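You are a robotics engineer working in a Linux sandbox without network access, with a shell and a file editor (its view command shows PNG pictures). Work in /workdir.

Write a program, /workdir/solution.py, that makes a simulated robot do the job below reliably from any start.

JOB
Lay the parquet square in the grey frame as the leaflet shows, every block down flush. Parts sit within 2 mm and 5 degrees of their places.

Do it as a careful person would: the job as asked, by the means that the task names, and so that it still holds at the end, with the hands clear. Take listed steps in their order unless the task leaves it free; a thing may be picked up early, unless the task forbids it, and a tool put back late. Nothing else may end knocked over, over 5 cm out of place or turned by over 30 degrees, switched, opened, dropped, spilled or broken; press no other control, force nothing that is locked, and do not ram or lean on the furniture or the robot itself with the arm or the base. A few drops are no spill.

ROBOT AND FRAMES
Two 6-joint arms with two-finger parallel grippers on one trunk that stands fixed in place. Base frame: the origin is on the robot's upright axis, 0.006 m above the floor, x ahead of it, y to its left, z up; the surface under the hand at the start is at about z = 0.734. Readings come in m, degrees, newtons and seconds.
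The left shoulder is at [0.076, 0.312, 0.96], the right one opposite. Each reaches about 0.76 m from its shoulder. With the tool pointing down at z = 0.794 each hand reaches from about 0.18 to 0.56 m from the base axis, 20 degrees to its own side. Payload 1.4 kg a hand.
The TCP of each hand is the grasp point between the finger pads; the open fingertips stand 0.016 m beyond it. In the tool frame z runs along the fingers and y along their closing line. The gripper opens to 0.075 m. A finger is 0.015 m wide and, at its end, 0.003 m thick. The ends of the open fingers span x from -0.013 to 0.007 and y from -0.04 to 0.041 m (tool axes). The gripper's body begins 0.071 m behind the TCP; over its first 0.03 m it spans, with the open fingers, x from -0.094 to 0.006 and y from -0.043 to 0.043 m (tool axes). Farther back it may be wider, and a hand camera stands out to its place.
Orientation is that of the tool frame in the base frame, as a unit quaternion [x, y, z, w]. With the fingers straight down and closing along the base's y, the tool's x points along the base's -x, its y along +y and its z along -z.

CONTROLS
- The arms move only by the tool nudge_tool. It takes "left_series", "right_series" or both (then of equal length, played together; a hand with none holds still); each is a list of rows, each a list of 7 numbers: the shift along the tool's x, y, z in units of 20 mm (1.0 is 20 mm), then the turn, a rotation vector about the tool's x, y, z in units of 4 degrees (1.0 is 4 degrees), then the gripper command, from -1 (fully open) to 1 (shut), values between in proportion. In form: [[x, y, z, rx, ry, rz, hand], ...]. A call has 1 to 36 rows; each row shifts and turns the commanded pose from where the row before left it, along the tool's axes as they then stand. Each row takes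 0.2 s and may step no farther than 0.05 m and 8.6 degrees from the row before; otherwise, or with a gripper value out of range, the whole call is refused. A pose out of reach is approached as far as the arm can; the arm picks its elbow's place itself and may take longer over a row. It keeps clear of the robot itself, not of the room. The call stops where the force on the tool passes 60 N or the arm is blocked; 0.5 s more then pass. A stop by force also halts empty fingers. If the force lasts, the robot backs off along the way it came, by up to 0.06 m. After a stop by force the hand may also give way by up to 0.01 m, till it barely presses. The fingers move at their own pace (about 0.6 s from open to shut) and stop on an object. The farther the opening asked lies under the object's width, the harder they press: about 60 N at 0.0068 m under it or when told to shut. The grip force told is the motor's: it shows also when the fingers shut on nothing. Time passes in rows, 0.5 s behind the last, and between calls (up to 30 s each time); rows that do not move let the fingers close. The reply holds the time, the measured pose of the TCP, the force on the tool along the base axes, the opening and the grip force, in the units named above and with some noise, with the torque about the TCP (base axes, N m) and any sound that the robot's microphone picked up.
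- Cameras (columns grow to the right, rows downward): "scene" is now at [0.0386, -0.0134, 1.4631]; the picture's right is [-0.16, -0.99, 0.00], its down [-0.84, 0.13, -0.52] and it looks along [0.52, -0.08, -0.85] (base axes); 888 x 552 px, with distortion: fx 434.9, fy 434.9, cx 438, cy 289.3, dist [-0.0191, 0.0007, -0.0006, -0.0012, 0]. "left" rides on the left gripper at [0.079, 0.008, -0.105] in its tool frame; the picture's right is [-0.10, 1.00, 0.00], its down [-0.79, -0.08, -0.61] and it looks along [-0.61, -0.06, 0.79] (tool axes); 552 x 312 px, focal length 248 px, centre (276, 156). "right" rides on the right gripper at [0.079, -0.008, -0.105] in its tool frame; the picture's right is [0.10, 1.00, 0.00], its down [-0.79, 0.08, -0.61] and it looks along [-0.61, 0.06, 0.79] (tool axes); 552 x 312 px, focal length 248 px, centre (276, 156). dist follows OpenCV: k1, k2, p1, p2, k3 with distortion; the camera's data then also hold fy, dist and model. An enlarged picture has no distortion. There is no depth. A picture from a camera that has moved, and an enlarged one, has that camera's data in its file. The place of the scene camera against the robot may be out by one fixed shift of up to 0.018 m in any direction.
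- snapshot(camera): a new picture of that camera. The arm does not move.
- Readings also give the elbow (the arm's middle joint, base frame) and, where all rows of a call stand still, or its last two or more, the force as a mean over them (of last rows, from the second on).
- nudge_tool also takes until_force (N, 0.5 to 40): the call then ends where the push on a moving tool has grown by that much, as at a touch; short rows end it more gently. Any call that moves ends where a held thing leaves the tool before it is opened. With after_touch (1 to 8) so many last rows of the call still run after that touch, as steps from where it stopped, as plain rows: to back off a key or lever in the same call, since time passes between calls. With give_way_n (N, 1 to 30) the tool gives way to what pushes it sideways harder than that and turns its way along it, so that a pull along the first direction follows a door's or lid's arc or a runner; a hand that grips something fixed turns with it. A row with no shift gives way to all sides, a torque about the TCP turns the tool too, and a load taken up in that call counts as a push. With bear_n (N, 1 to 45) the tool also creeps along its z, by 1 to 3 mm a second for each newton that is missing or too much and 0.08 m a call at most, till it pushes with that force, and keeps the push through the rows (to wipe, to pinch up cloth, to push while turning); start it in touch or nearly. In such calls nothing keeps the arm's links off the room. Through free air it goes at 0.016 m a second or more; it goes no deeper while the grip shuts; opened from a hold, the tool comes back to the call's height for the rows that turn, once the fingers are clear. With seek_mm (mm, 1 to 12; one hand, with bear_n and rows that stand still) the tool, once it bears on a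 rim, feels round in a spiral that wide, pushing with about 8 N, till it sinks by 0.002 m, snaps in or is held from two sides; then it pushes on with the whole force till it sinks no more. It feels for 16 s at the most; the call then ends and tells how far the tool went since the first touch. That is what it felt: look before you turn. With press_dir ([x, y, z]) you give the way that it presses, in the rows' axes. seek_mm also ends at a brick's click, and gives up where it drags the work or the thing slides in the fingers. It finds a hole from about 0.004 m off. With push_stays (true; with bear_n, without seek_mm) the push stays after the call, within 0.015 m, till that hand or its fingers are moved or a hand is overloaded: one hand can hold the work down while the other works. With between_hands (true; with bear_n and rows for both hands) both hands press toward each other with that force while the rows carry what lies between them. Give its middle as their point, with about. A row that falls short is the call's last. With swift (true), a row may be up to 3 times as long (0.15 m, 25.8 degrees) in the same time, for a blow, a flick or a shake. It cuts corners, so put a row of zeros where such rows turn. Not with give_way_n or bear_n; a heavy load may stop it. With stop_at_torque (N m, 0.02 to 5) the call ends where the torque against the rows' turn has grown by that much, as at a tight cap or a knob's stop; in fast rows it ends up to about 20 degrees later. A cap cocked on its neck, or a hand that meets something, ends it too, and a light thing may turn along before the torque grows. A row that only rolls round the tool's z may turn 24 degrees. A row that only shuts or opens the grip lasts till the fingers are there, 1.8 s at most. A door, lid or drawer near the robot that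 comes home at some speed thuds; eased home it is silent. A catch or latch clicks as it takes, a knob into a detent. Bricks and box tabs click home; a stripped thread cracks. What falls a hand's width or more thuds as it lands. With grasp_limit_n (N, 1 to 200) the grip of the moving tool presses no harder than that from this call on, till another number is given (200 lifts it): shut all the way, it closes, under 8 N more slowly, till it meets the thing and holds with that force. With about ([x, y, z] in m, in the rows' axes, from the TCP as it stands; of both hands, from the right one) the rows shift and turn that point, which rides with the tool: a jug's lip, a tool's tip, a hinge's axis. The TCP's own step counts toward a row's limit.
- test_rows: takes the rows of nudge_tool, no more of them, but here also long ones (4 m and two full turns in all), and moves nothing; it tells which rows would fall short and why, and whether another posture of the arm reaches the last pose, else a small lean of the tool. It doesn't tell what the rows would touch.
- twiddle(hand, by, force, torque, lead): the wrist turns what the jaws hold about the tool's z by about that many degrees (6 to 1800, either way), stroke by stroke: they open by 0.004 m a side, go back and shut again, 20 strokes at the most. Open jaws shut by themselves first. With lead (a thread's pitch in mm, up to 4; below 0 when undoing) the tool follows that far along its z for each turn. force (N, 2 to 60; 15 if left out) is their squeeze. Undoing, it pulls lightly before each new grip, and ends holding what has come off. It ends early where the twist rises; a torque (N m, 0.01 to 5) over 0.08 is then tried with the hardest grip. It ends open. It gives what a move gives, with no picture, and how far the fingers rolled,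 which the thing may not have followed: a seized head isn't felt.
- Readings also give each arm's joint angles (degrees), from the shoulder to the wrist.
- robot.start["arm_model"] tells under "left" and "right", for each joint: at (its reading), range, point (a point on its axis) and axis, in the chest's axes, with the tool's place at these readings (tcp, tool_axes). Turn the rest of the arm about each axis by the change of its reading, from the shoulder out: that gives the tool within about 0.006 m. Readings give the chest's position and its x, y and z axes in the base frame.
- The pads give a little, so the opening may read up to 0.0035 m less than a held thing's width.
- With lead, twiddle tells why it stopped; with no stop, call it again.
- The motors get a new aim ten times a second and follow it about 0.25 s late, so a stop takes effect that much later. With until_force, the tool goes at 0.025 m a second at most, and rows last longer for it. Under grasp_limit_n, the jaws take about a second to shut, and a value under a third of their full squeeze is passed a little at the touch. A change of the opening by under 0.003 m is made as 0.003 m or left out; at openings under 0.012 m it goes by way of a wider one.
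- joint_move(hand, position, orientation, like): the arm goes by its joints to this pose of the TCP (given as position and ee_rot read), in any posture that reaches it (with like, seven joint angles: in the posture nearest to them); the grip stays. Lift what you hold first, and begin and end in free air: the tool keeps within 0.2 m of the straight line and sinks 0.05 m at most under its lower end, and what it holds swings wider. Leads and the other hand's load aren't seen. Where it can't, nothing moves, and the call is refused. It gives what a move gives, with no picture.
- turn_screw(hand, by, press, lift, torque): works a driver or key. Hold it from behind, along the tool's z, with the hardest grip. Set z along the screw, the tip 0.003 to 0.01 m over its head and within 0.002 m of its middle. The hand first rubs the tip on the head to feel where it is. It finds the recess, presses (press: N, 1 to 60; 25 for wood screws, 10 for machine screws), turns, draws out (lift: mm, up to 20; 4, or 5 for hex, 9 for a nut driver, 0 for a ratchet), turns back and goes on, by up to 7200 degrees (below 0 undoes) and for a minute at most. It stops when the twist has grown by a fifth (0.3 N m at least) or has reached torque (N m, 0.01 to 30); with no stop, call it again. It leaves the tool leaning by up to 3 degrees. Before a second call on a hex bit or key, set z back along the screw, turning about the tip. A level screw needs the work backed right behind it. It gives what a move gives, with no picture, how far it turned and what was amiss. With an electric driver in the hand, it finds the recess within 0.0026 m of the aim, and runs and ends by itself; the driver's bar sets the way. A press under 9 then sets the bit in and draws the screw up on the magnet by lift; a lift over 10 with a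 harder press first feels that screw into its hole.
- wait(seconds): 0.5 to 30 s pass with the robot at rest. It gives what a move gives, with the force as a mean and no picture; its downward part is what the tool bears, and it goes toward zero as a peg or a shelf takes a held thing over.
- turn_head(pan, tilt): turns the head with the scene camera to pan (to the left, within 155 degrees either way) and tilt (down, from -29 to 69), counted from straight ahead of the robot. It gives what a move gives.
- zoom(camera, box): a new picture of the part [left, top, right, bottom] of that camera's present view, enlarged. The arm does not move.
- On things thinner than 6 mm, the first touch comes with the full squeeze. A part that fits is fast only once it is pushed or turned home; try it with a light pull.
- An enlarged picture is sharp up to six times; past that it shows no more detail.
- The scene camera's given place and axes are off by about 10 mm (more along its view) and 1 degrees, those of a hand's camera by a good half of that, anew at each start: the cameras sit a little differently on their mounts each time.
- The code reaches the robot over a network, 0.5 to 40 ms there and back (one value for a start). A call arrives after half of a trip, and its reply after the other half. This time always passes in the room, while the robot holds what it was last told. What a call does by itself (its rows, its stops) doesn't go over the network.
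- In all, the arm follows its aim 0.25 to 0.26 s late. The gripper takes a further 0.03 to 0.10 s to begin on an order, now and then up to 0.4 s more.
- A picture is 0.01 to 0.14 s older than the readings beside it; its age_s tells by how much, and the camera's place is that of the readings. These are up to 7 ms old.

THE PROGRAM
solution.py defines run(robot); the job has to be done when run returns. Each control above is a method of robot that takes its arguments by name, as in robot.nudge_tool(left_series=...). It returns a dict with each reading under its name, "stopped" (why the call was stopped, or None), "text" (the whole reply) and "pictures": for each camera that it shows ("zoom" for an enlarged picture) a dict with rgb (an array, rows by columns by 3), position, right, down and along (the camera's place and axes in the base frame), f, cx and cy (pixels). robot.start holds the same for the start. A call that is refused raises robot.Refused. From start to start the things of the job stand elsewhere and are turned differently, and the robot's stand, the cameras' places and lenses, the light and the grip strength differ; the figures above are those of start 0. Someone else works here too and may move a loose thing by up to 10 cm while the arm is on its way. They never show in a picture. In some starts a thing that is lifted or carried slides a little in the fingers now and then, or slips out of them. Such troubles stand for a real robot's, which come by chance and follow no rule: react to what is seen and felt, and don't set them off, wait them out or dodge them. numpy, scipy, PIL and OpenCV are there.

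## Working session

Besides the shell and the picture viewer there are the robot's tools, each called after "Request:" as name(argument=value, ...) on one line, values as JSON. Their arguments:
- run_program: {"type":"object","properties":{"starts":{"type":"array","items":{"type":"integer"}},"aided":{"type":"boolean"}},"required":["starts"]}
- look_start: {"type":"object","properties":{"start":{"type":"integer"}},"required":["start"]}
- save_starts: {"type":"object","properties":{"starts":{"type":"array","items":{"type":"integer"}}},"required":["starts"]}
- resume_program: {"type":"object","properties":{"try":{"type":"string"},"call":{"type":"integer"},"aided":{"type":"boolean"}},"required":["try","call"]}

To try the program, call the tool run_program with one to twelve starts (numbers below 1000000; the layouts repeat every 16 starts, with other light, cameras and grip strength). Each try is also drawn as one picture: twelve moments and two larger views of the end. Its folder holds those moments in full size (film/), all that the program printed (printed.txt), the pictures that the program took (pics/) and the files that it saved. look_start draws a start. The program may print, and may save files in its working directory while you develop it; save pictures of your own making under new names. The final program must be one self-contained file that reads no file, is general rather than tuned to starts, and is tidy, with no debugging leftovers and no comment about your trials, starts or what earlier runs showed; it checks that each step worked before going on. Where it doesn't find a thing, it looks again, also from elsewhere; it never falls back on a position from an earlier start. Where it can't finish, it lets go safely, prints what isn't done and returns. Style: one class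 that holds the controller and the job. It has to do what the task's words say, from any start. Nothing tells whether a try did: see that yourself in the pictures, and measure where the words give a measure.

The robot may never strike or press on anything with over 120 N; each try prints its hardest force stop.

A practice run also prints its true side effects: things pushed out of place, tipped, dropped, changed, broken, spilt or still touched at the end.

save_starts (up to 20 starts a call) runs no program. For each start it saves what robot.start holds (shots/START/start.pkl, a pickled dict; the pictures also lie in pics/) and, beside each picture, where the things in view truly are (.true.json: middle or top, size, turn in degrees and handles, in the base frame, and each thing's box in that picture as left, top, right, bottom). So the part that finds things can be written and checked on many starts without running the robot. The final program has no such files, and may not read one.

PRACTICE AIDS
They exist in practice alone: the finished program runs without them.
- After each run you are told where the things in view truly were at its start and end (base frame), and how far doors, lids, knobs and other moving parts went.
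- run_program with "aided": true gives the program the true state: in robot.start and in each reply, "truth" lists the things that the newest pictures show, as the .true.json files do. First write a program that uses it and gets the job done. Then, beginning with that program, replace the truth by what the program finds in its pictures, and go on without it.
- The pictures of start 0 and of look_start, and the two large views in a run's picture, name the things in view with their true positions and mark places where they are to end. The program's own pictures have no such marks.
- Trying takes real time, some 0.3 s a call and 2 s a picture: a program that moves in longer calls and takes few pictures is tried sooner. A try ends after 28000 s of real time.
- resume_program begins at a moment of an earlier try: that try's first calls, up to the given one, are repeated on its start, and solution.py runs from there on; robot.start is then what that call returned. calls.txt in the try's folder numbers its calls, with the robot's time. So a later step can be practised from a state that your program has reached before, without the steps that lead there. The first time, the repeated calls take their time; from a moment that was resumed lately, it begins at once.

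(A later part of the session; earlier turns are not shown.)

```bash
cd /workdir && wc -l dev/*.py && cat dev/geo.py && cat dev/vis.py
```

```text
  123 dev/arm.py
   36 dev/basic.py
    9 dev/data.py
   22 dev/dbg.py
  112 dev/find.py
  101 dev/geo.py
  423 dev/job.py
   98 dev/spy.py
  289 dev/vis.py
 1213 total
import itertools
from types import SimpleNamespace as Record

import cv2
import numpy as np
from scipy import ndimage, optimize
from scipy.spatial.transform import Rotation

MM = 0.001
DEG = np.pi / 180
UP = np.array([0.0, 0.0, 1.0])
SIDE = {"left": 1, "right": -1}

# The arms: yaw, shoulder, elbow, wrist pitch, wrist swing, roll.
JOINT_LOW = np.array([-140, -88, 14, -88, -88, -118]) * DEG
JOINT_HIGH = np.array([140, 118, 175, 88, 88, 118]) * DEG
UPPER_ARM = 0.264
FOREARM = np.array([-0.06, 0.0, 0.245])
WRIST_LINK = 0.074
WRIST_TO_TCP = np.array([0.044, 0.0, 0.1663])
FULL_GAP = 0.075


def pose(position=(0, 0, 0), turn=(0, 0, 0)):
    """A 4 x 4 pose from a position and a rotation vector."""
    result = np.eye(4)
    result[:3, :3] = cv2.Rodrigues(np.array(turn, float))[0]
    result[:3, 3] = position
    return result


def flat_pose(x, y, z, yaw):
    return pose((x, y, z), (0, 0, yaw))


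def inverse(frame):
    result = np.eye(4)
    result[:3, :3] = frame[:3, :3].T
    result[:3, 3] = -frame[:3, 3] @ frame[:3, :3]
    return result


def carry(frame, points):
    return np.asarray(points) @ frame[:3, :3].T + frame[:3, 3]


def shifted(frame, shift):
    return pose(shift) @ frame


def turn_of(frame):
    return Rotation.from_matrix(frame[:3, :3]).as_rotvec()


def yaw_of(frame):
    return np.arctan2(frame[1, 0], frame[0, 0])


def wrap(angle, period=2 * np.pi):
    return (angle + period / 2) % period - period / 2


def norm(vectors):
    return np.linalg.norm(vectors, axis=-1)


def unit(vectors):
    return vectors / np.maximum(norm(vectors), 1e-12)[..., None]


def between(first, last, share):
    step = inverse(first) @ last
    return first @ pose(step[:3, 3] * share, turn_of(step) * share)


def arm_frames(hand, joints):
    """The frames of the six joints and of the tool."""
    offsets = [(0.06, 0.3 * SIDE[hand], 0.96), (0.02, 0, 0), (0, 0, UPPER_ARM), FOREARM, (0, 0, WRIST_LINK), (0, 0, 0)]
    frames = [np.eye(4)]
    for offset, axis, angle in zip(offsets, (2, 1, 1, 1, 0, 2), joints):
        frames.append(frames[-1] @ pose(offset, np.eye(3)[axis] * angle))
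    return frames[1:] + [frames[-1] @ pose(WRIST_TO_TCP)]


def arm_joints(hand, tool):
    """The joint angles that put the tool at a pose, or None if it is too far away."""
    wrist = carry(tool, -WRIST_TO_TCP) - (0.06, 0.3 * SIDE[hand], 0.96)
    yaw = np.arctan2(wrist[1], wrist[0])
    axes = flat_pose(0, 0, 0, -yaw) @ tool
    pitch = np.arctan2(axes[0, 2], axes[2, 2]) % (2 * np.pi)
    out = np.hypot(wrist[0], wrist[1]) - 0.02 - WRIST_LINK * np.sin(pitch)
    up = wrist[2] - WRIST_LINK * np.cos(pitch)
    forearm = np.hypot(FOREARM[0], FOREARM[2])
    cosine = (out ** 2 + up ** 2 - UPPER_ARM ** 2 - forearm ** 2) / (2 * UPPER_ARM * forearm)
    if abs(cosine) >= 1:
        return None
    bend = np.arccos(cosine)
    shoulder = np.arctan2(out, up) - np.arctan2(forearm * np.sin(bend), UPPER_ARM + forearm * cosine)
    elbow = bend - np.arctan2(FOREARM[0], FOREARM[2])
    return np.array([yaw, shoulder, elbow, pitch - shoulder - elbow,
                     -np.arcsin(np.clip(axes[1, 2], -1, 1)), np.arctan2(axes[1, 0], axes[1, 1])])
from geo import *

# The kit. A block's own frame sits in the middle of its top face, x along its length, y outward in the pattern.
PITCH = 0.038
JOINT = 0.0003
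THICK = 0.019
FRAME_OUTER = 0.1384
FRAME_INNER = 0.1143
RAIL = 0.0091
PLATE = 0.0118
PLATE_HALF = 0.1396
CHAMFER = 0.001
RAIL_CHAMFER = 0.001


def rectangle(half_x, half_y):
    return np.array([(half_x, half_y), (-half_x, half_y), (-half_x, -half_y), (half_x, -half_y)])


def mitred(half_x, half_y):
    return rectangle(half_x, half_y) + 2 * half_y * np.array([(0, 0), (0, 0), (1, 0), (-1, 0)])


def outward(outline):
    """The outward normals of the sides of an anticlockwise outline."""
    along = unit(np.roll(outline, -1, axis=0) - outline)
    return np.c_[along[:, 1], -along[:, 0]]


def prism(outline, low, high, chamfer=CHAMFER):
    """An upright convex prism with its corners, edges and bounding planes; its level edges are chamfered."""
    top, foot = (np.c_[outline, np.full(len(outline), z)] for z in (high - abs(chamfer), low + max(chamfer, 0)))
    normals = outward(outline)
    walls = np.c_[normals, np.zeros(len(outline)), np.sum(normals * outline, axis=1)]
    edges = np.stack([np.r_[top, foot, top], np.r_[np.roll(top, -1, axis=0), np.roll(foot, -1, axis=0), foot]], axis=1)
    upper = np.c_[-chamfer * normals, np.full(len(outline), abs(chamfer))]
    bevels = np.r_[upper, upper * (1, 1, -1) * (chamfer > 0), 0 * upper]
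    return Record(outline=outline, corners=np.r_[top + abs(chamfer) * UP, foot - max(chamfer, 0) * UP], edges=edges, bevels=bevels,
                  hulls=[np.r_[walls, [(0, 0, 1, high - abs(chamfer)), (0, 0, -1, -low)]]])


def frame_shape():
    """The grey frame, with its origin in the middle of its floor."""
    plate = prism(rectangle(PLATE_HALF, PLATE_HALF), -PLATE, 0, 0)
    outer = prism(rectangle(FRAME_OUTER, FRAME_OUTER), 0, RAIL, 0)
    inner = prism(rectangle(FRAME_INNER, FRAME_INNER), 0, RAIL, -RAIL_CHAMFER)
    rail = rectangle(FRAME_OUTER, (FRAME_OUTER - FRAME_INNER) / 2) + (0, (FRAME_OUTER + FRAME_INNER) / 2)
    rails = [prism(rail @ flat_pose(0, 0, 0, k * np.pi / 2)[:2, :2].T, 0, RAIL, RAIL_CHAMFER) for k in range(4)]
    return Record(outline=plate.outline, corners=np.r_[outer.corners[:4], plate.corners[4:]],
                  edges=np.r_[outer.edges[:4], plate.edges[4:8], inner.edges[:8]],
                  bevels=np.r_[np.zeros((8, 3)), inner.bevels[:8]], hulls=plate.hulls + [part.hulls[0] for part in rails])


def board(outline, depth):
    """A prism of which only the outline of the top is looked for."""
    shape = prism(outline, -depth, 0, 0)
    return Record(outline=outline, corners=shape.corners, edges=shape.edges[:4], bevels=shape.bevels[:4], hulls=shape.hulls)


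FRAME = frame_shape()
LEAFLET = board(rectangle(0.1485, 0.21) + (0.1485, 0), 0.004)
LEAFLET_LEAN = pose(turn=(0, -62 * DEG, 0))
SHOULDERS = Record(shape=board(rectangle(0.155, 0.4), 0.04), pose=pose((0, 0, 0.902)))
SHAPES = {
    "oak": prism(mitred(3 * PITCH - 1.5 * JOINT, (PITCH - JOINT) / 2), -THICK, 0),
    "walnut": prism(rectangle(1.75 * PITCH - JOINT / 2, PITCH / 4 - JOINT / 2), -THICK, 0),
    "maple": prism(rectangle(PITCH - JOINT / 2, (PITCH - JOINT) / 2), -THICK, 0),
    "cherry": prism(rectangle((PITCH - JOINT) / 2, (PITCH - JOINT) / 2), -THICK, 0),
}


def box(xs, ys, zs):
    return np.array(list(itertools.product(xs, ys, zs))) * MM


# The gripper in its tool frame. A finger's y counts outward from its pad.
FINGER_LINES = [np.array([(7, 22.36, -47), (7, 16.97, -34), (7, 9.66, -16.5), (7, 7.45, -11), (7, 4.9, 3.5), (7, 2.97, 14.5)]) * MM,
                np.array([(3, 0.05, 16), (-4.1, 0.05, 16), (-16.66, 0.05, 2), (-33.75, 1.26, -16.3)]) * MM]
FINGER_EDGES = np.concatenate([np.stack([line[:-1], line[1:]], axis=1) for line in FINGER_LINES])
FINGER_PARTS = [np.r_[box((-4, 7), (0, 3), (16,)), box((-30, 7), (0, 8), (-12,))],
                np.r_[box((-30, 7), (0, 8), (-12,)), box((-70, 7), (0, 25), (-52, -71))]]
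PALM = box((-94, 7), (-50, 50), (-100, -57))
HAND_CAMERA = box((0, 115), (-35, 35), (-145, -88))


def both_fingers(points, gap):
    return [(points + (0, gap / 2, 0)) * (1, side, 1) for side in (-1, 1)]


def finger_bodies(gap):
    return [Record(shape=Record(edges=edges, bevels=0 * edges[:, 0], hulls=[]), pose=np.eye(4))
            for edges in both_fingers(FINGER_EDGES, gap)]


def gripper_parts(gap):
    return [PALM] + [part for points in FINGER_PARTS for part in both_fingers(points, gap)]


def make_view(picture):
    camera = pose(picture["position"])
    camera[:3, :3] = Rotation.from_matrix(np.c_[picture["right"], picture["down"], picture["along"]]).as_matrix()
    image = picture["rgb"].astype(np.float32)
    hidden = np.ones(image.shape[:2], np.uint8)
    hidden[5:-5, 5:-5] = 0
    return Record(pose=camera, f=picture["f"], centre=np.array([picture["cx"], picture["cy"]]) - 0.5,
                  image=image, hidden=hidden, maps={})


def project(view, points):
    local = carry(inverse(view.pose), points)
    return local[..., :2] / np.maximum(local[..., 2:], 0.005) * view.f + view.centre


def lookup(image, pixels):
    """The image's values at the nearest pixels inside it."""
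    column = np.clip(np.rint(pixels[..., 0]), 0, image.shape[1] - 1).astype(int)
    row = np.clip(np.rint(pixels[..., 1]), 0, image.shape[0] - 1).astype(int)
    return image[row, column]


def resample(image, pixels):
    flat = pixels.reshape(len(pixels), -1, 2).astype(np.float32)
    values = cv2.remap(image, flat, None, cv2.INTER_LINEAR, borderMode=cv2.BORDER_REPLICATE)
    return values.reshape(pixels.shape[:-1] + image.shape[2:])


def hide(view, points, margin):
    """Marks the part of a view that a convex body with these corners covers."""
    hull = cv2.convexHull(np.clip(project(view, points), -2e4, 2e4).astype(np.int32))
    cv2.fillConvexPoly(view.hidden, hull, 1)
    cv2.polylines(view.hidden, [hull], True, 1, 2 * int(margin) + 1)


def in_sight(view, points, bodies):
    """Which points are in the picture and not behind one of the bodies."""
    seen = lookup(view.hidden, project(view, points)) == 0
    for body in bodies:
        back = inverse(body.pose)
        local, eye = carry(back, points), carry(back, view.pose[:3, 3])
        for hull in body.shape.hulls:
            room = hull[:, 3] - 0.05 * MM - local @ hull[:, :3].T
            rate = (eye - local) @ hull[:, :3].T + 1e-12
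            enters = np.where(rate < 0, room / rate, 0).max(axis=1)
            leaves = np.where(rate > 0, room / rate, 1).min(axis=1)
            seen &= np.maximum(enters, 0) >= leaves
    return seen


def moved(bodies, motion):
    return [Record(shape=body.shape, pose=motion @ body.pose) for body in bodies]


def apparent_edges(view, body):
    """The body's edges; seen from low down, a chamfer's inner border makes the outline."""
    shape = body.shape
    sight = carry(inverse(body.pose), view.pose[:3, 3]) - shape.edges[:, 0]
    from_low = np.sum(sight * shape.bevels * (-1, -1, 1), axis=1) * shape.bevels[:, 2] < 0
    return carry(body.pose, shape.edges + (shape.bevels * from_low[:, None])[:, None])


def edge_bits(view, bodies, others, pivot):
    """Cuts the bodies' visible edges into short bits and tells how each shifts when the bodies move about the pivot."""
    edges = [apparent_edges(view, body) for body in bodies + others]
    own = sum(len(part) for part in edges[:len(bodies)])
    edges = np.concatenate(edges)
    span = edges[:, 1] - edges[:, 0]
    counts = np.clip(norm(span) * view.f / norm(edges.mean(axis=1) - view.pose[:3, 3]) / 14, 1, 60).astype(int)
    edge = np.repeat(np.arange(len(edges)), counts)
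    share = (np.concatenate([np.arange(count) for count in counts]) + 0.7) / (counts[edge] + 0.4)
    middle, half = edges[edge, 0] + share[:, None] * span[edge], 0.45 * span[edge] / (counts[edge, None] + 0.4)
    keep = in_sight(view, middle, [])
    for end in (middle - half, middle + half):
        keep[keep] = in_sight(view, end[keep], bodies + others)
    edge, middle, half = edge[keep], middle[keep], half[keep]
    pixel, stretch = project(view, middle), (project(view, middle + half) - project(view, middle - half)) / 2
    along = unit(stretch)
    normal = along[:, ::-1] * (1, -1)
    keep = (edge < own) & (norm(stretch) > 1.5)
    apart = pixel[None] - pixel[keep, None]
    across = np.abs(np.einsum("ijk,ik->ij", apart, normal[keep]))
    beside = (np.abs(np.einsum("ijk,ik->ij", apart, along[keep])) < 10) & (np.abs(along[keep] @ along.T) > 0.95)
    blend = np.where(beside & (across < 4.5), across, 0).max(axis=1, initial=0)
    nudged = [project(view, carry(pivot @ pose(step[:3], step[3:]) @ inverse(pivot), middle[keep])) for step in np.eye(6) * 1e-5]
    flow = (np.stack(nudged, axis=-1) - pixel[keep, :, None]) / 1e-5
    return Record(edge=edge[keep], point=middle[keep], pixel=pixel[keep], stretch=stretch[keep], normal=normal[keep],
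                  flow=flow, slope=np.einsum("ij,ijk->ik", normal[keep], flow), noise=np.hypot(0.5, 0.7 * blend))


def edge_profiles(view, bits, offsets):
    """The contrast across each bit of edge, at these offsets in pixels."""
    grid = (bits.pixel[:, None, None] + offsets[None, :, None, None] * bits.normal[:, None, None]
            + np.linspace(-1, 1, 11)[None, None, :, None] * bits.stretch[:, None, None])
    strips = resample(view.image, grid).mean(axis=2)
    slope = ndimage.gaussian_filter1d(strips, 1.6, axis=1, order=1)
    slope = slope / (ndimage.gaussian_filter1d(strips, 10, axis=1) + 25)
    return 8 * np.sqrt(np.mean(slope ** 2, axis=2) + 4 * np.var(slope, axis=2))


def edge_maps(view, blur):
    """For eight directions, how near each pixel is to an edge; at half the picture's size."""
    if "sharp" not in view.maps:
        image = np.log(cv2.resize(view.image, None, fx=0.5, fy=0.5, interpolation=cv2.INTER_AREA) + 25)
        image = 2 * image - image.mean(axis=2, keepdims=True)
        dx, dy = (cv2.Scharr(image, -1, *order) / 16 for order in ((1, 0), (0, 1)))
        xx, xy, yy = (cv2.GaussianBlur(np.mean(a * b, axis=2), (0, 0), 0.7) for a, b in ((dx, dx), (dx, dy), (dy, dy)))
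        clear = cv2.resize(view.hidden, xx.shape[::-1], interpolation=cv2.INTER_NEAREST) == 0
        power = [np.maximum((xx - yy) * np.cos(a) + 2 * xy * np.sin(a) - 0.6 * (xx + yy), 0) for a in np.arange(8) * np.pi / 4]
        view.maps["sharp"] = [(2.5 * part / (xx + yy + 0.02) * clear).astype(np.float32) for part in power]
    if blur not in view.maps:
        size = 2 * int(blur / 4) + 1
        view.maps[blur] = np.array([cv2.GaussianBlur(cv2.dilate(part, np.ones((size, size), np.uint8)), (0, 0), blur / 3)
                                    for part in view.maps["sharp"]])
    return view.maps[blur]


def rough_fit(views, bit_sets, spread):
    """The motion that lays the edges best on the pictures' edges, by a narrowing random search."""
    random = np.random.default_rng(0)
    gain = max(np.sqrt(np.mean(np.sum((bits.slope * spread) ** 2, axis=1))) for bits in bit_sets)
    slopes = np.concatenate([bits.slope for bits in bit_sets]) * spread
    stiffness = slopes.T @ slopes / len(slopes)
    guesses = random.normal(size=(2500, 6)) * 1.2
    for blur in (16, 16, 8, 8, 4, 4, 2, 2):
        if blur > max(gain / 2, 2):
            continue
        score = 0
        for view, bits in zip(views, bit_sets):
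            some = slice(None, None, 1 + len(slopes) // 160)
            maps = edge_maps(view, blur)
            pixels = (bits.pixel[some, :, None] + bits.flow[some] @ (guesses * spread).T + 0.5) / 2
            direction = np.rint(np.arctan2(bits.normal[some, 1], bits.normal[some, 0]) * 8 / np.pi).astype(int) % 8
            column, row = (np.clip(pixels[:, k], 0, maps.shape[2 - k] - 1).astype(int) for k in (0, 1))
            score = score + maps[direction[:, None], row, column].mean(axis=0) * len(bits.edge) / len(slopes)
        best = guesses[np.argsort(0.003 * np.sum(guesses ** 2, axis=1) - score)[:50]]
        scatter = np.linalg.cholesky(np.linalg.inv(stiffness / (0.3 * blur) ** 2 + 4 * np.eye(6)))
        guesses = np.r_[best, np.repeat(best, 24, axis=0) + random.normal(size=(1200, 6)) @ scatter.T]
    return best[0] * spread


def fit(sights, pivot, spread, search=True):
    """Finds the one rigid motion that lays the edges of bodies on those in pictures.

    Each sight is a view, the bodies in it that move, and others that may hide them. The spread is the expected size
    of the motion along and about the pivot's axes. The result tells the motion, the share of the visible edges that
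    the pictures bear out, and how well each of the six directions is known.
    """
    spread = np.maximum(spread, 1e-6)
    offsets = np.arange(-9, 9.1, 0.5)
    step = np.zeros(6)
    result = Record(motion=np.eye(4), support=0.0, count=0, error=spread)
    for width in ((None,) if search else ()) + (4.0, 2.5, 2.0):
        here = pivot @ pose(step[:3], step[3:])
        pairs = [(view, edge_bits(view, moved(bodies, here @ inverse(pivot)), others, here)) for view, bodies, others in sights]
        pairs = [pair for pair in pairs if len(pair[1].edge) >= 3]
        if not pairs:
            return result
        if width is None:
            step = rough_fit(*zip(*pairs), spread)
            continue
        profiles = np.concatenate([edge_profiles(view, bits, offsets) for view, bits in pairs])
        slopes, noise, edge = (np.concatenate([getattr(bits, name) for _, bits in pairs]) for name in ("slope", "noise", "edge"))
        before, at, after = profiles[:, :-2], profiles[:, 1:-1], profiles[:, 2:]
        peak = np.argmax(at * (at >= before) * (at > after) * np.exp(-0.5 * (offsets[1:-1] / width) ** 2), axis=1)
        before, at, after = (part[np.arange(len(peak)), peak] for part in (before, at, after))
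        found = offsets[peak + 1] + 0.25 * np.clip((after - before) / np.maximum(2 * at - before - after, 1e-6), -1, 1)
        change = np.zeros(6)
        for scale in (width, width / 2, width / 3, width / 3):
            miss = found - slopes @ change
            weight = at ** 2 / (at ** 2 + 0.15 ** 2) / noise ** 2 / (1 + (miss / np.maximum(scale, noise)) ** 2) ** 2
            stiffness = (slopes.T * weight) @ slopes + np.diag(spread ** -2)
            change = np.linalg.solve(stiffness, slopes.T @ (weight * found) - step / spread ** 2)
        total = pose(step[:3], step[3:]) @ pose(change[:3], change[3:])
        step = np.r_[total[:3, 3], turn_of(total)]
    borne = (np.abs(miss) < 0.9 + noise) & (at > 0.06)
    return Record(motion=pivot @ total @ inverse(pivot), support=borne.mean(), count=borne.sum(), step=step,
                  error=np.sqrt(np.diag(np.linalg.inv(stiffness))), covariance=np.linalg.inv(stiffness), edge=edge, borne=borne, contrast=at,
                  pairs=pairs, found=found, weight=weight, miss=miss)


def spread_of(shift, lift, lean, turn):
    """The expected errors of a nearly level pose, from millimetres and degrees."""
    return np.array([shift * MM, shift * MM, lift * MM, lean * DEG, lean * DEG, turn * DEG])


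def locate(views, body, others, spread, search=True):
    """Fits one body; the result also holds its shape and its new pose."""
    result = fit([(view, [body], others) for view in views], body.pose, spread, search)
    result.shape, result.pose = body.shape, result.motion @ body.pose
    return result
```

```bash
cd /workdir && cat dev/find.py && cat dev/arm.py
```

```text
from vis import *

CELL = 0.002
SYMMETRY = {"oak": 1, "walnut": 2, "maple": 2, "cherry": 4}


def plan_edges(views, area, z, blur):
    """Maps of the edges that the views show on a level plane, for eight directions, indexed by y and x."""
    xs, ys = (low + (np.arange(2 * int((high - low) / CELL)) - 0.5) * CELL / 2 for low, high in zip(*area))
    points = np.stack(np.meshgrid(xs, ys, [z]), axis=-1)[:, :, 0]
    maps = np.zeros((8, len(ys) // 2, len(xs) // 2), np.float32)
    for view in views:
        rows, columns = np.nonzero(lookup(view.hidden, project(view, points[::8, ::8])) == 0)
        if len(rows) < 20:
            continue
        top, left = 4 * max(rows.min() - 1, 0), 4 * max(columns.min() - 1, 0)
        pixels = project(view, points[2 * top:8 * rows.max() + 8, 2 * left:8 * columns.max() + 8])
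        part = edge_maps(Record(image=resample(view.image, pixels), hidden=lookup(view.hidden, pixels), maps={}), blur)
        window = maps[:, top:top + part.shape[1], left:left + part.shape[2]]
        np.maximum(window, part, out=window)
    return maps


def outline_maps(views, area, z, depth, blur):
    """For sixteen outward directions, the signs of the side of an upright body whose top lies at height z."""
    top, foot = (plan_edges(views, area, height, blur) for height in (z, z - depth))
    rows, columns = np.indices(top.shape[1:])
    eye = (views[0].pose[:2, 3] - area[0]) / CELL
    maps = []
    for k, angle in enumerate(np.arange(16) * np.pi / 8):
        facing = (eye[0] - columns) * np.cos(angle) + (eye[1] - rows) * np.sin(angle) > 0
        maps.append(np.where(facing, 0.4 * top[k % 8] + 0.6 * foot[k % 8], top[k % 8]))
    return np.array(maps)


def proposals(maps, area, z, outlines, symmetry, count):
    """The level poses at which the outlines best match the maps."""
    reach = max(norm(outline).max() for outline in outlines)
    pad = int(reach / CELL) + 2
    height, width = maps.shape[1:]
    padded = np.pad(maps, ((0, 0), (pad, pad), (pad, pad)))
    best, best_yaw = np.zeros((2, height, width), np.float32)
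    for yaw in np.linspace(0, 2 * np.pi / symmetry, int(np.pi * reach / CELL / symmetry) + 1, endpoint=False):
        score = 0
        for outline in outlines:
            corners = outline @ flat_pose(0, 0, 0, yaw)[:2, :2].T
            for first, last, normal in zip(corners, np.roll(corners, -1, axis=0), outward(corners)):
                layer = padded[int(np.rint(np.arctan2(normal[1], normal[0]) * 8 / np.pi)) % 16]
                shares = np.linspace(0.2, 0.8, int(np.clip(norm(last - first) / 0.012, 2, 5)))
                cells = np.rint((first + shares[:, None] * (last - first)) / CELL).astype(int) + pad
                score = score + np.sqrt(sum(layer[y:y + height, x:x + width] for x, y in cells))
        best_yaw[score > best] = yaw
        best = np.maximum(best, score)
    rows, columns = np.nonzero((best == cv2.dilate(best, np.ones((11, 11), np.uint8))) & (best > 0))
    return [flat_pose(*(area[0] + CELL * np.array([columns[k], rows[k]])), z, best_yaw[rows[k], columns[k]])
            for k in np.argsort(-best[rows, columns])[:count]]


def face_colours(views, body, others, grow):
    """Log colours on a body's top face, or around it where the outline is grown."""
    outline = body.shape.outline
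    ring = np.concatenate([np.linspace(a + grow * n, b + grow * n, 16)[4:-4] for a, b, n in zip(outline, np.roll(outline, -1, axis=0), outward(outline))])
    points = carry(body.pose, np.c_[ring, np.zeros(len(ring))])
    view = min(views, key=lambda view: norm(project(view, body.pose[:3, 3]) / view.hidden.shape[::-1] - 0.5))
    return np.log(resample(cv2.blur(view.image, (3, 3)), project(view, points)[:, None])[:, 0] + 8)[in_sight(view, points, others)]


def find_leaflet(view, frame):
    best = None
    for across, turn in itertools.product((-0.08, 0, 0.08), (-6, 6)):
        foot = frame.pose @ flat_pose(0.21, across, -PLATE, turn * DEG)
        guess = Record(shape=LEAFLET, pose=foot @ LEAFLET_LEAN)
        found = fit([(view, [guess], [])], foot, spread_of(28, 0.5, 0.1, 5))
        if best is None or found.support > best.support:
            best = Record(shape=LEAFLET, pose=found.motion @ guess.pose, support=found.support)
    return best


def find_frame(views):
    area = np.array([(0.2, -0.55), (0.8, 0.55)])
    outlines = [rectangle(half, half) for half in (FRAME_OUTER, FRAME_INNER)]
    finds = []
    for z in (0.76, 0.73, 0.79):
        for guess in proposals(outline_maps(views, area, z, 0, 8), area, z - RAIL, outlines, 4, 2):
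            guess = flat_pose(*guess[:3, 3], wrap(yaw_of(guess), np.pi / 2))
            finds.append(locate(views, Record(shape=FRAME, pose=guess), [], spread_of(8, 12, 1, 1.5)))
    return max(finds, key=lambda found: found.support, default=None)


def likeness(views, kind, found, others):
    """How much a fitted body looks like a block of that kind; above 0.5 it is one."""
    top, around = (face_colours(views, found, others, grow) for grow in (-0.005, 0.018))
    if found.support < 0.6 or min(len(top), len(around)) < 8:
        return 0.0
    sides = [(found.contrast * found.borne)[(found.edge % 4 == k) & (found.edge < 8)] for k in range(4)]
    sides = [side.mean() for side in sides if len(side)]
    colour = np.median(top, axis=0)
    red, green, blue = colour - np.median(around, axis=0)
    tint = {"oak": red - blue + 0.15, "walnut": -green - 0.08, "maple": green + 0.15, "cherry": red - green - 0.12}[kind]
    if len(sides) < 3 or tint < 0 or colour[0] - colour[2] < 0.08:
        return 0.0
    return found.support + min(*sides, 0.3) * 2 - 3 * np.abs(top - colour).mean() - 0.3


def footprint(body):
    """The outline of a body as seen from above."""
    return cv2.convexHull(carry(body.pose, body.shape.corners)[:, :2].astype(np.float32))[:, 0].astype(float)


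def apart(first, second):
    """The gap between two convex outlines, below 0 where they overlap."""
    return max(np.einsum("ijk,jk->ij", b[:, None] - a, outward(a)).min(axis=0).max() for a, b in ((first, second), (second, first)))
from find import *

# What is unknown about an arm, with its expected size: for each joint an offset, a scale error, a sag under load, an error
# that holds only near the present posture, and backlash; then the misplacement of the arm's base and of its tool.
UNKNOWNS = np.array([np.full(6, 2.5 * DEG), np.full(6, 0.01), np.array([0, 0.2, 0.3, 1, 1, 0]) * DEG,
                     np.array([0.1, 0.1, 0.12, 0.15, 0.15, 0.15]) * DEG, np.array([0.2, 0.05, 0.05, 0.15, 0.15, 0.2]) * DEG,
                     spread_of(15, 20, 0.3, 1.2), spread_of(2, 2, 1, 1)])
LOCAL, BACKLASH = 3, 4
MID_JOINTS = np.array([0, 30, 90, 50, 0, 0]) * DEG
MID_BENCH = pose((0.4, 0, 0.75))
SLACK = np.array([0.45, 0.9, 0.55, 0.55, 0.65, 0.55]) * DEG


def joint_errors(errors, joints):
    wrist = 1.5 * np.sin(joints[1:4].sum())
    elbow = 4.8 * np.sin(joints[1:3].sum() - 0.24) + wrist
    loads = np.array([0, 7.8 * np.sin(joints[1]) + elbow - 8, elbow - 4, wrist, 0.45 * np.sin(joints[4]), 0])
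    return errors[0] + errors[1] * (joints - MID_JOINTS) + errors[2] * loads + errors[LOCAL]


def end_errors(errors):
    return MID_BENCH @ pose(errors[5, :3], errors[5, 3:]) @ inverse(MID_BENCH), pose(errors[6, :3], errors[6, 3:])


def true_tool(hand, errors, joints):
    base, tool = end_errors(errors)
    return base @ arm_frames(hand, joints + joint_errors(errors, joints))[-1] @ tool


def joints_for(arm, tool):
    """The joint readings at which the tool truly is at this pose, or None if the arm can't get there."""
    bent = arm_joints(arm.hand, arm.from_map @ tool @ arm.from_tool)
    if bent is None:
        return None
    joints = bent - joint_errors(arm.errors, bent - joint_errors(arm.errors, bent))
    return joints if np.all((joints > JOINT_LOW) & (joints < JOINT_HIGH)) else None


def strain(arm, tool):
    """How awkward a pose is for the arm: 0 when easy, 1 or more near its limits, infinite past them."""
    joints = joints_for(arm, tool)
    if joints is None:
        return np.inf
    both = np.array([joints, joints + arm.errors[0]])
    spare = (np.minimum(both - JOINT_LOW, JOINT_HIGH - both).min(axis=0) / DEG - (3, 3, 22, 3, 3, 3)) / (10, 10, 25, 10, 10, 10)
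    return np.sum(np.clip(1 - spare, 0, 1) ** 2) * 1.5 if spare.min() > 0 else np.inf


def difference(first, second):
    return np.r_[first[:3, 3] - second[:3, 3], turn_of(first @ inverse(second))]


def error_effects(arm, joints):
    """How each of the arm's unknowns, at its expected size, shifts and turns the tool."""
    trials = [arm.errors] + [arm.errors + 1e-3 * UNKNOWNS * one.reshape(UNKNOWNS.shape) for one in np.eye(UNKNOWNS.size)]
    tools = [true_tool(arm.hand, errors, joints + errors[BACKLASH] * arm.way) for errors in trials]
    return np.array([difference(tool, tools[0]) for tool in tools[1:]]).T / 1e-3


def forget(arm, joints):
    """Fades the local errors by how far the arm has gone since they were seen."""
    keep = np.ones(UNKNOWNS.shape)
    keep[LOCAL] = 0.9 * np.exp(-norm(joints - arm.looked_from) / (40 * DEG))
    arm.errors, arm.looked_from = arm.errors * keep, joints
    arm.doubt = arm.doubt * np.outer(keep, keep) + np.diag(1 - keep.ravel() ** 2)


def grid(xs, ys, zs, radius):
    return np.c_[box(xs, ys, zs), np.full(len(xs) * len(ys) * len(zs), radius * MM)]


# Balls that cover the gripper, as x, y, z and radius: one finger; the palm, the camera and the wrist.
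FINGER_BALLS = np.concatenate([grid(np.linspace(back, 7, count), (0, thick), (z,), 0) for back, count, thick, z in
                               ((-4, 4, 3, 16), (-9, 5, 4, 11), (-13, 6, 5, 6), (-18, 6, 6, 0), (-29, 7, 8, -11), (-50, 7, 17, -34))])
BODY_BALLS = np.r_[grid(range(-85, 1, 17), (-36, -12, 12, 36), (-80,), 22), grid((70, 90), (-20, 0, 20), (-108, -130), 24),
                   grid((-44,), (0,), (-120, -170, -220), 60)]


def gripper_balls(tool, gap):
    fingers = [(FINGER_BALLS + (0, gap / 2, 0, 0)) * (1, side, 1, 1) for side in (-1, 1)]
    balls = np.concatenate(fingers + [BODY_BALLS])
    return np.c_[carry(tool, balls[:, :3]), balls[:, 3]]


def block_balls(block):
    points = np.linspace(*block.shape.edges[4:8].transpose(1, 0, 2), 8).reshape(-1, 3)
    return np.c_[carry(block.pose, points), np.full(len(points), CHAMFER)]


def clearance(balls, bodies):
    gaps = [np.inf]
    for body in bodies:
        local = carry(inverse(body.pose), balls[:, :3])
        gaps += [((local @ hull[:, :3].T - hull[:, 3]).max(axis=1) - balls[:, 3]).min() for hull in body.shape.hulls]
    return min(gaps)


def lowest(balls):
    return (balls[:, 2] - balls[:, 3]).min()


def fingertips(heading, pitch, roll=0.0):
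    """The tool's pose with its lowest fingertip corner at the origin, pointing down and, by the pitch, along the heading."""
    return (pose((0, 0, 5.5 * MM * abs(np.sin(pitch))), (0, 0, heading)) @ pose(turn=(roll, 0, 0))
            @ pose(turn=(0, np.pi - pitch, 0)) @ pose((-1.5 * MM, 0, -16 * MM)))


def grasps_of(shape, depth):
    """The ways to pinch a block across its width, each with the tool's pose in the block's frame; the plainest first."""
    reach = min(shape.outline[3, 0] - 0.016, 0.054)
    grasps = [Record(along=along, heading=heading, pitch=pitch, depth=depth, tool=pose((along, 0, -depth)) @ fingertips(heading, pitch),
                     cost=(along / 0.04) ** 2 + (pitch / (30 * DEG)) ** 2)
              for along in (np.linspace(-reach, reach, 2 * int(reach / 0.016) + 1) if reach > 0.016 else (0,))
              for heading in (0, np.pi) for pitch in np.array([0, 12, 23, 33, -12, -23, -33]) * DEG]
    return sorted(grasps, key=lambda grasp: grasp.cost)


def width_of(block):
    return 2 * block.shape.outline[0, 1]


def placed(block, where):
    return Record(shape=block.shape, pose=where)
```

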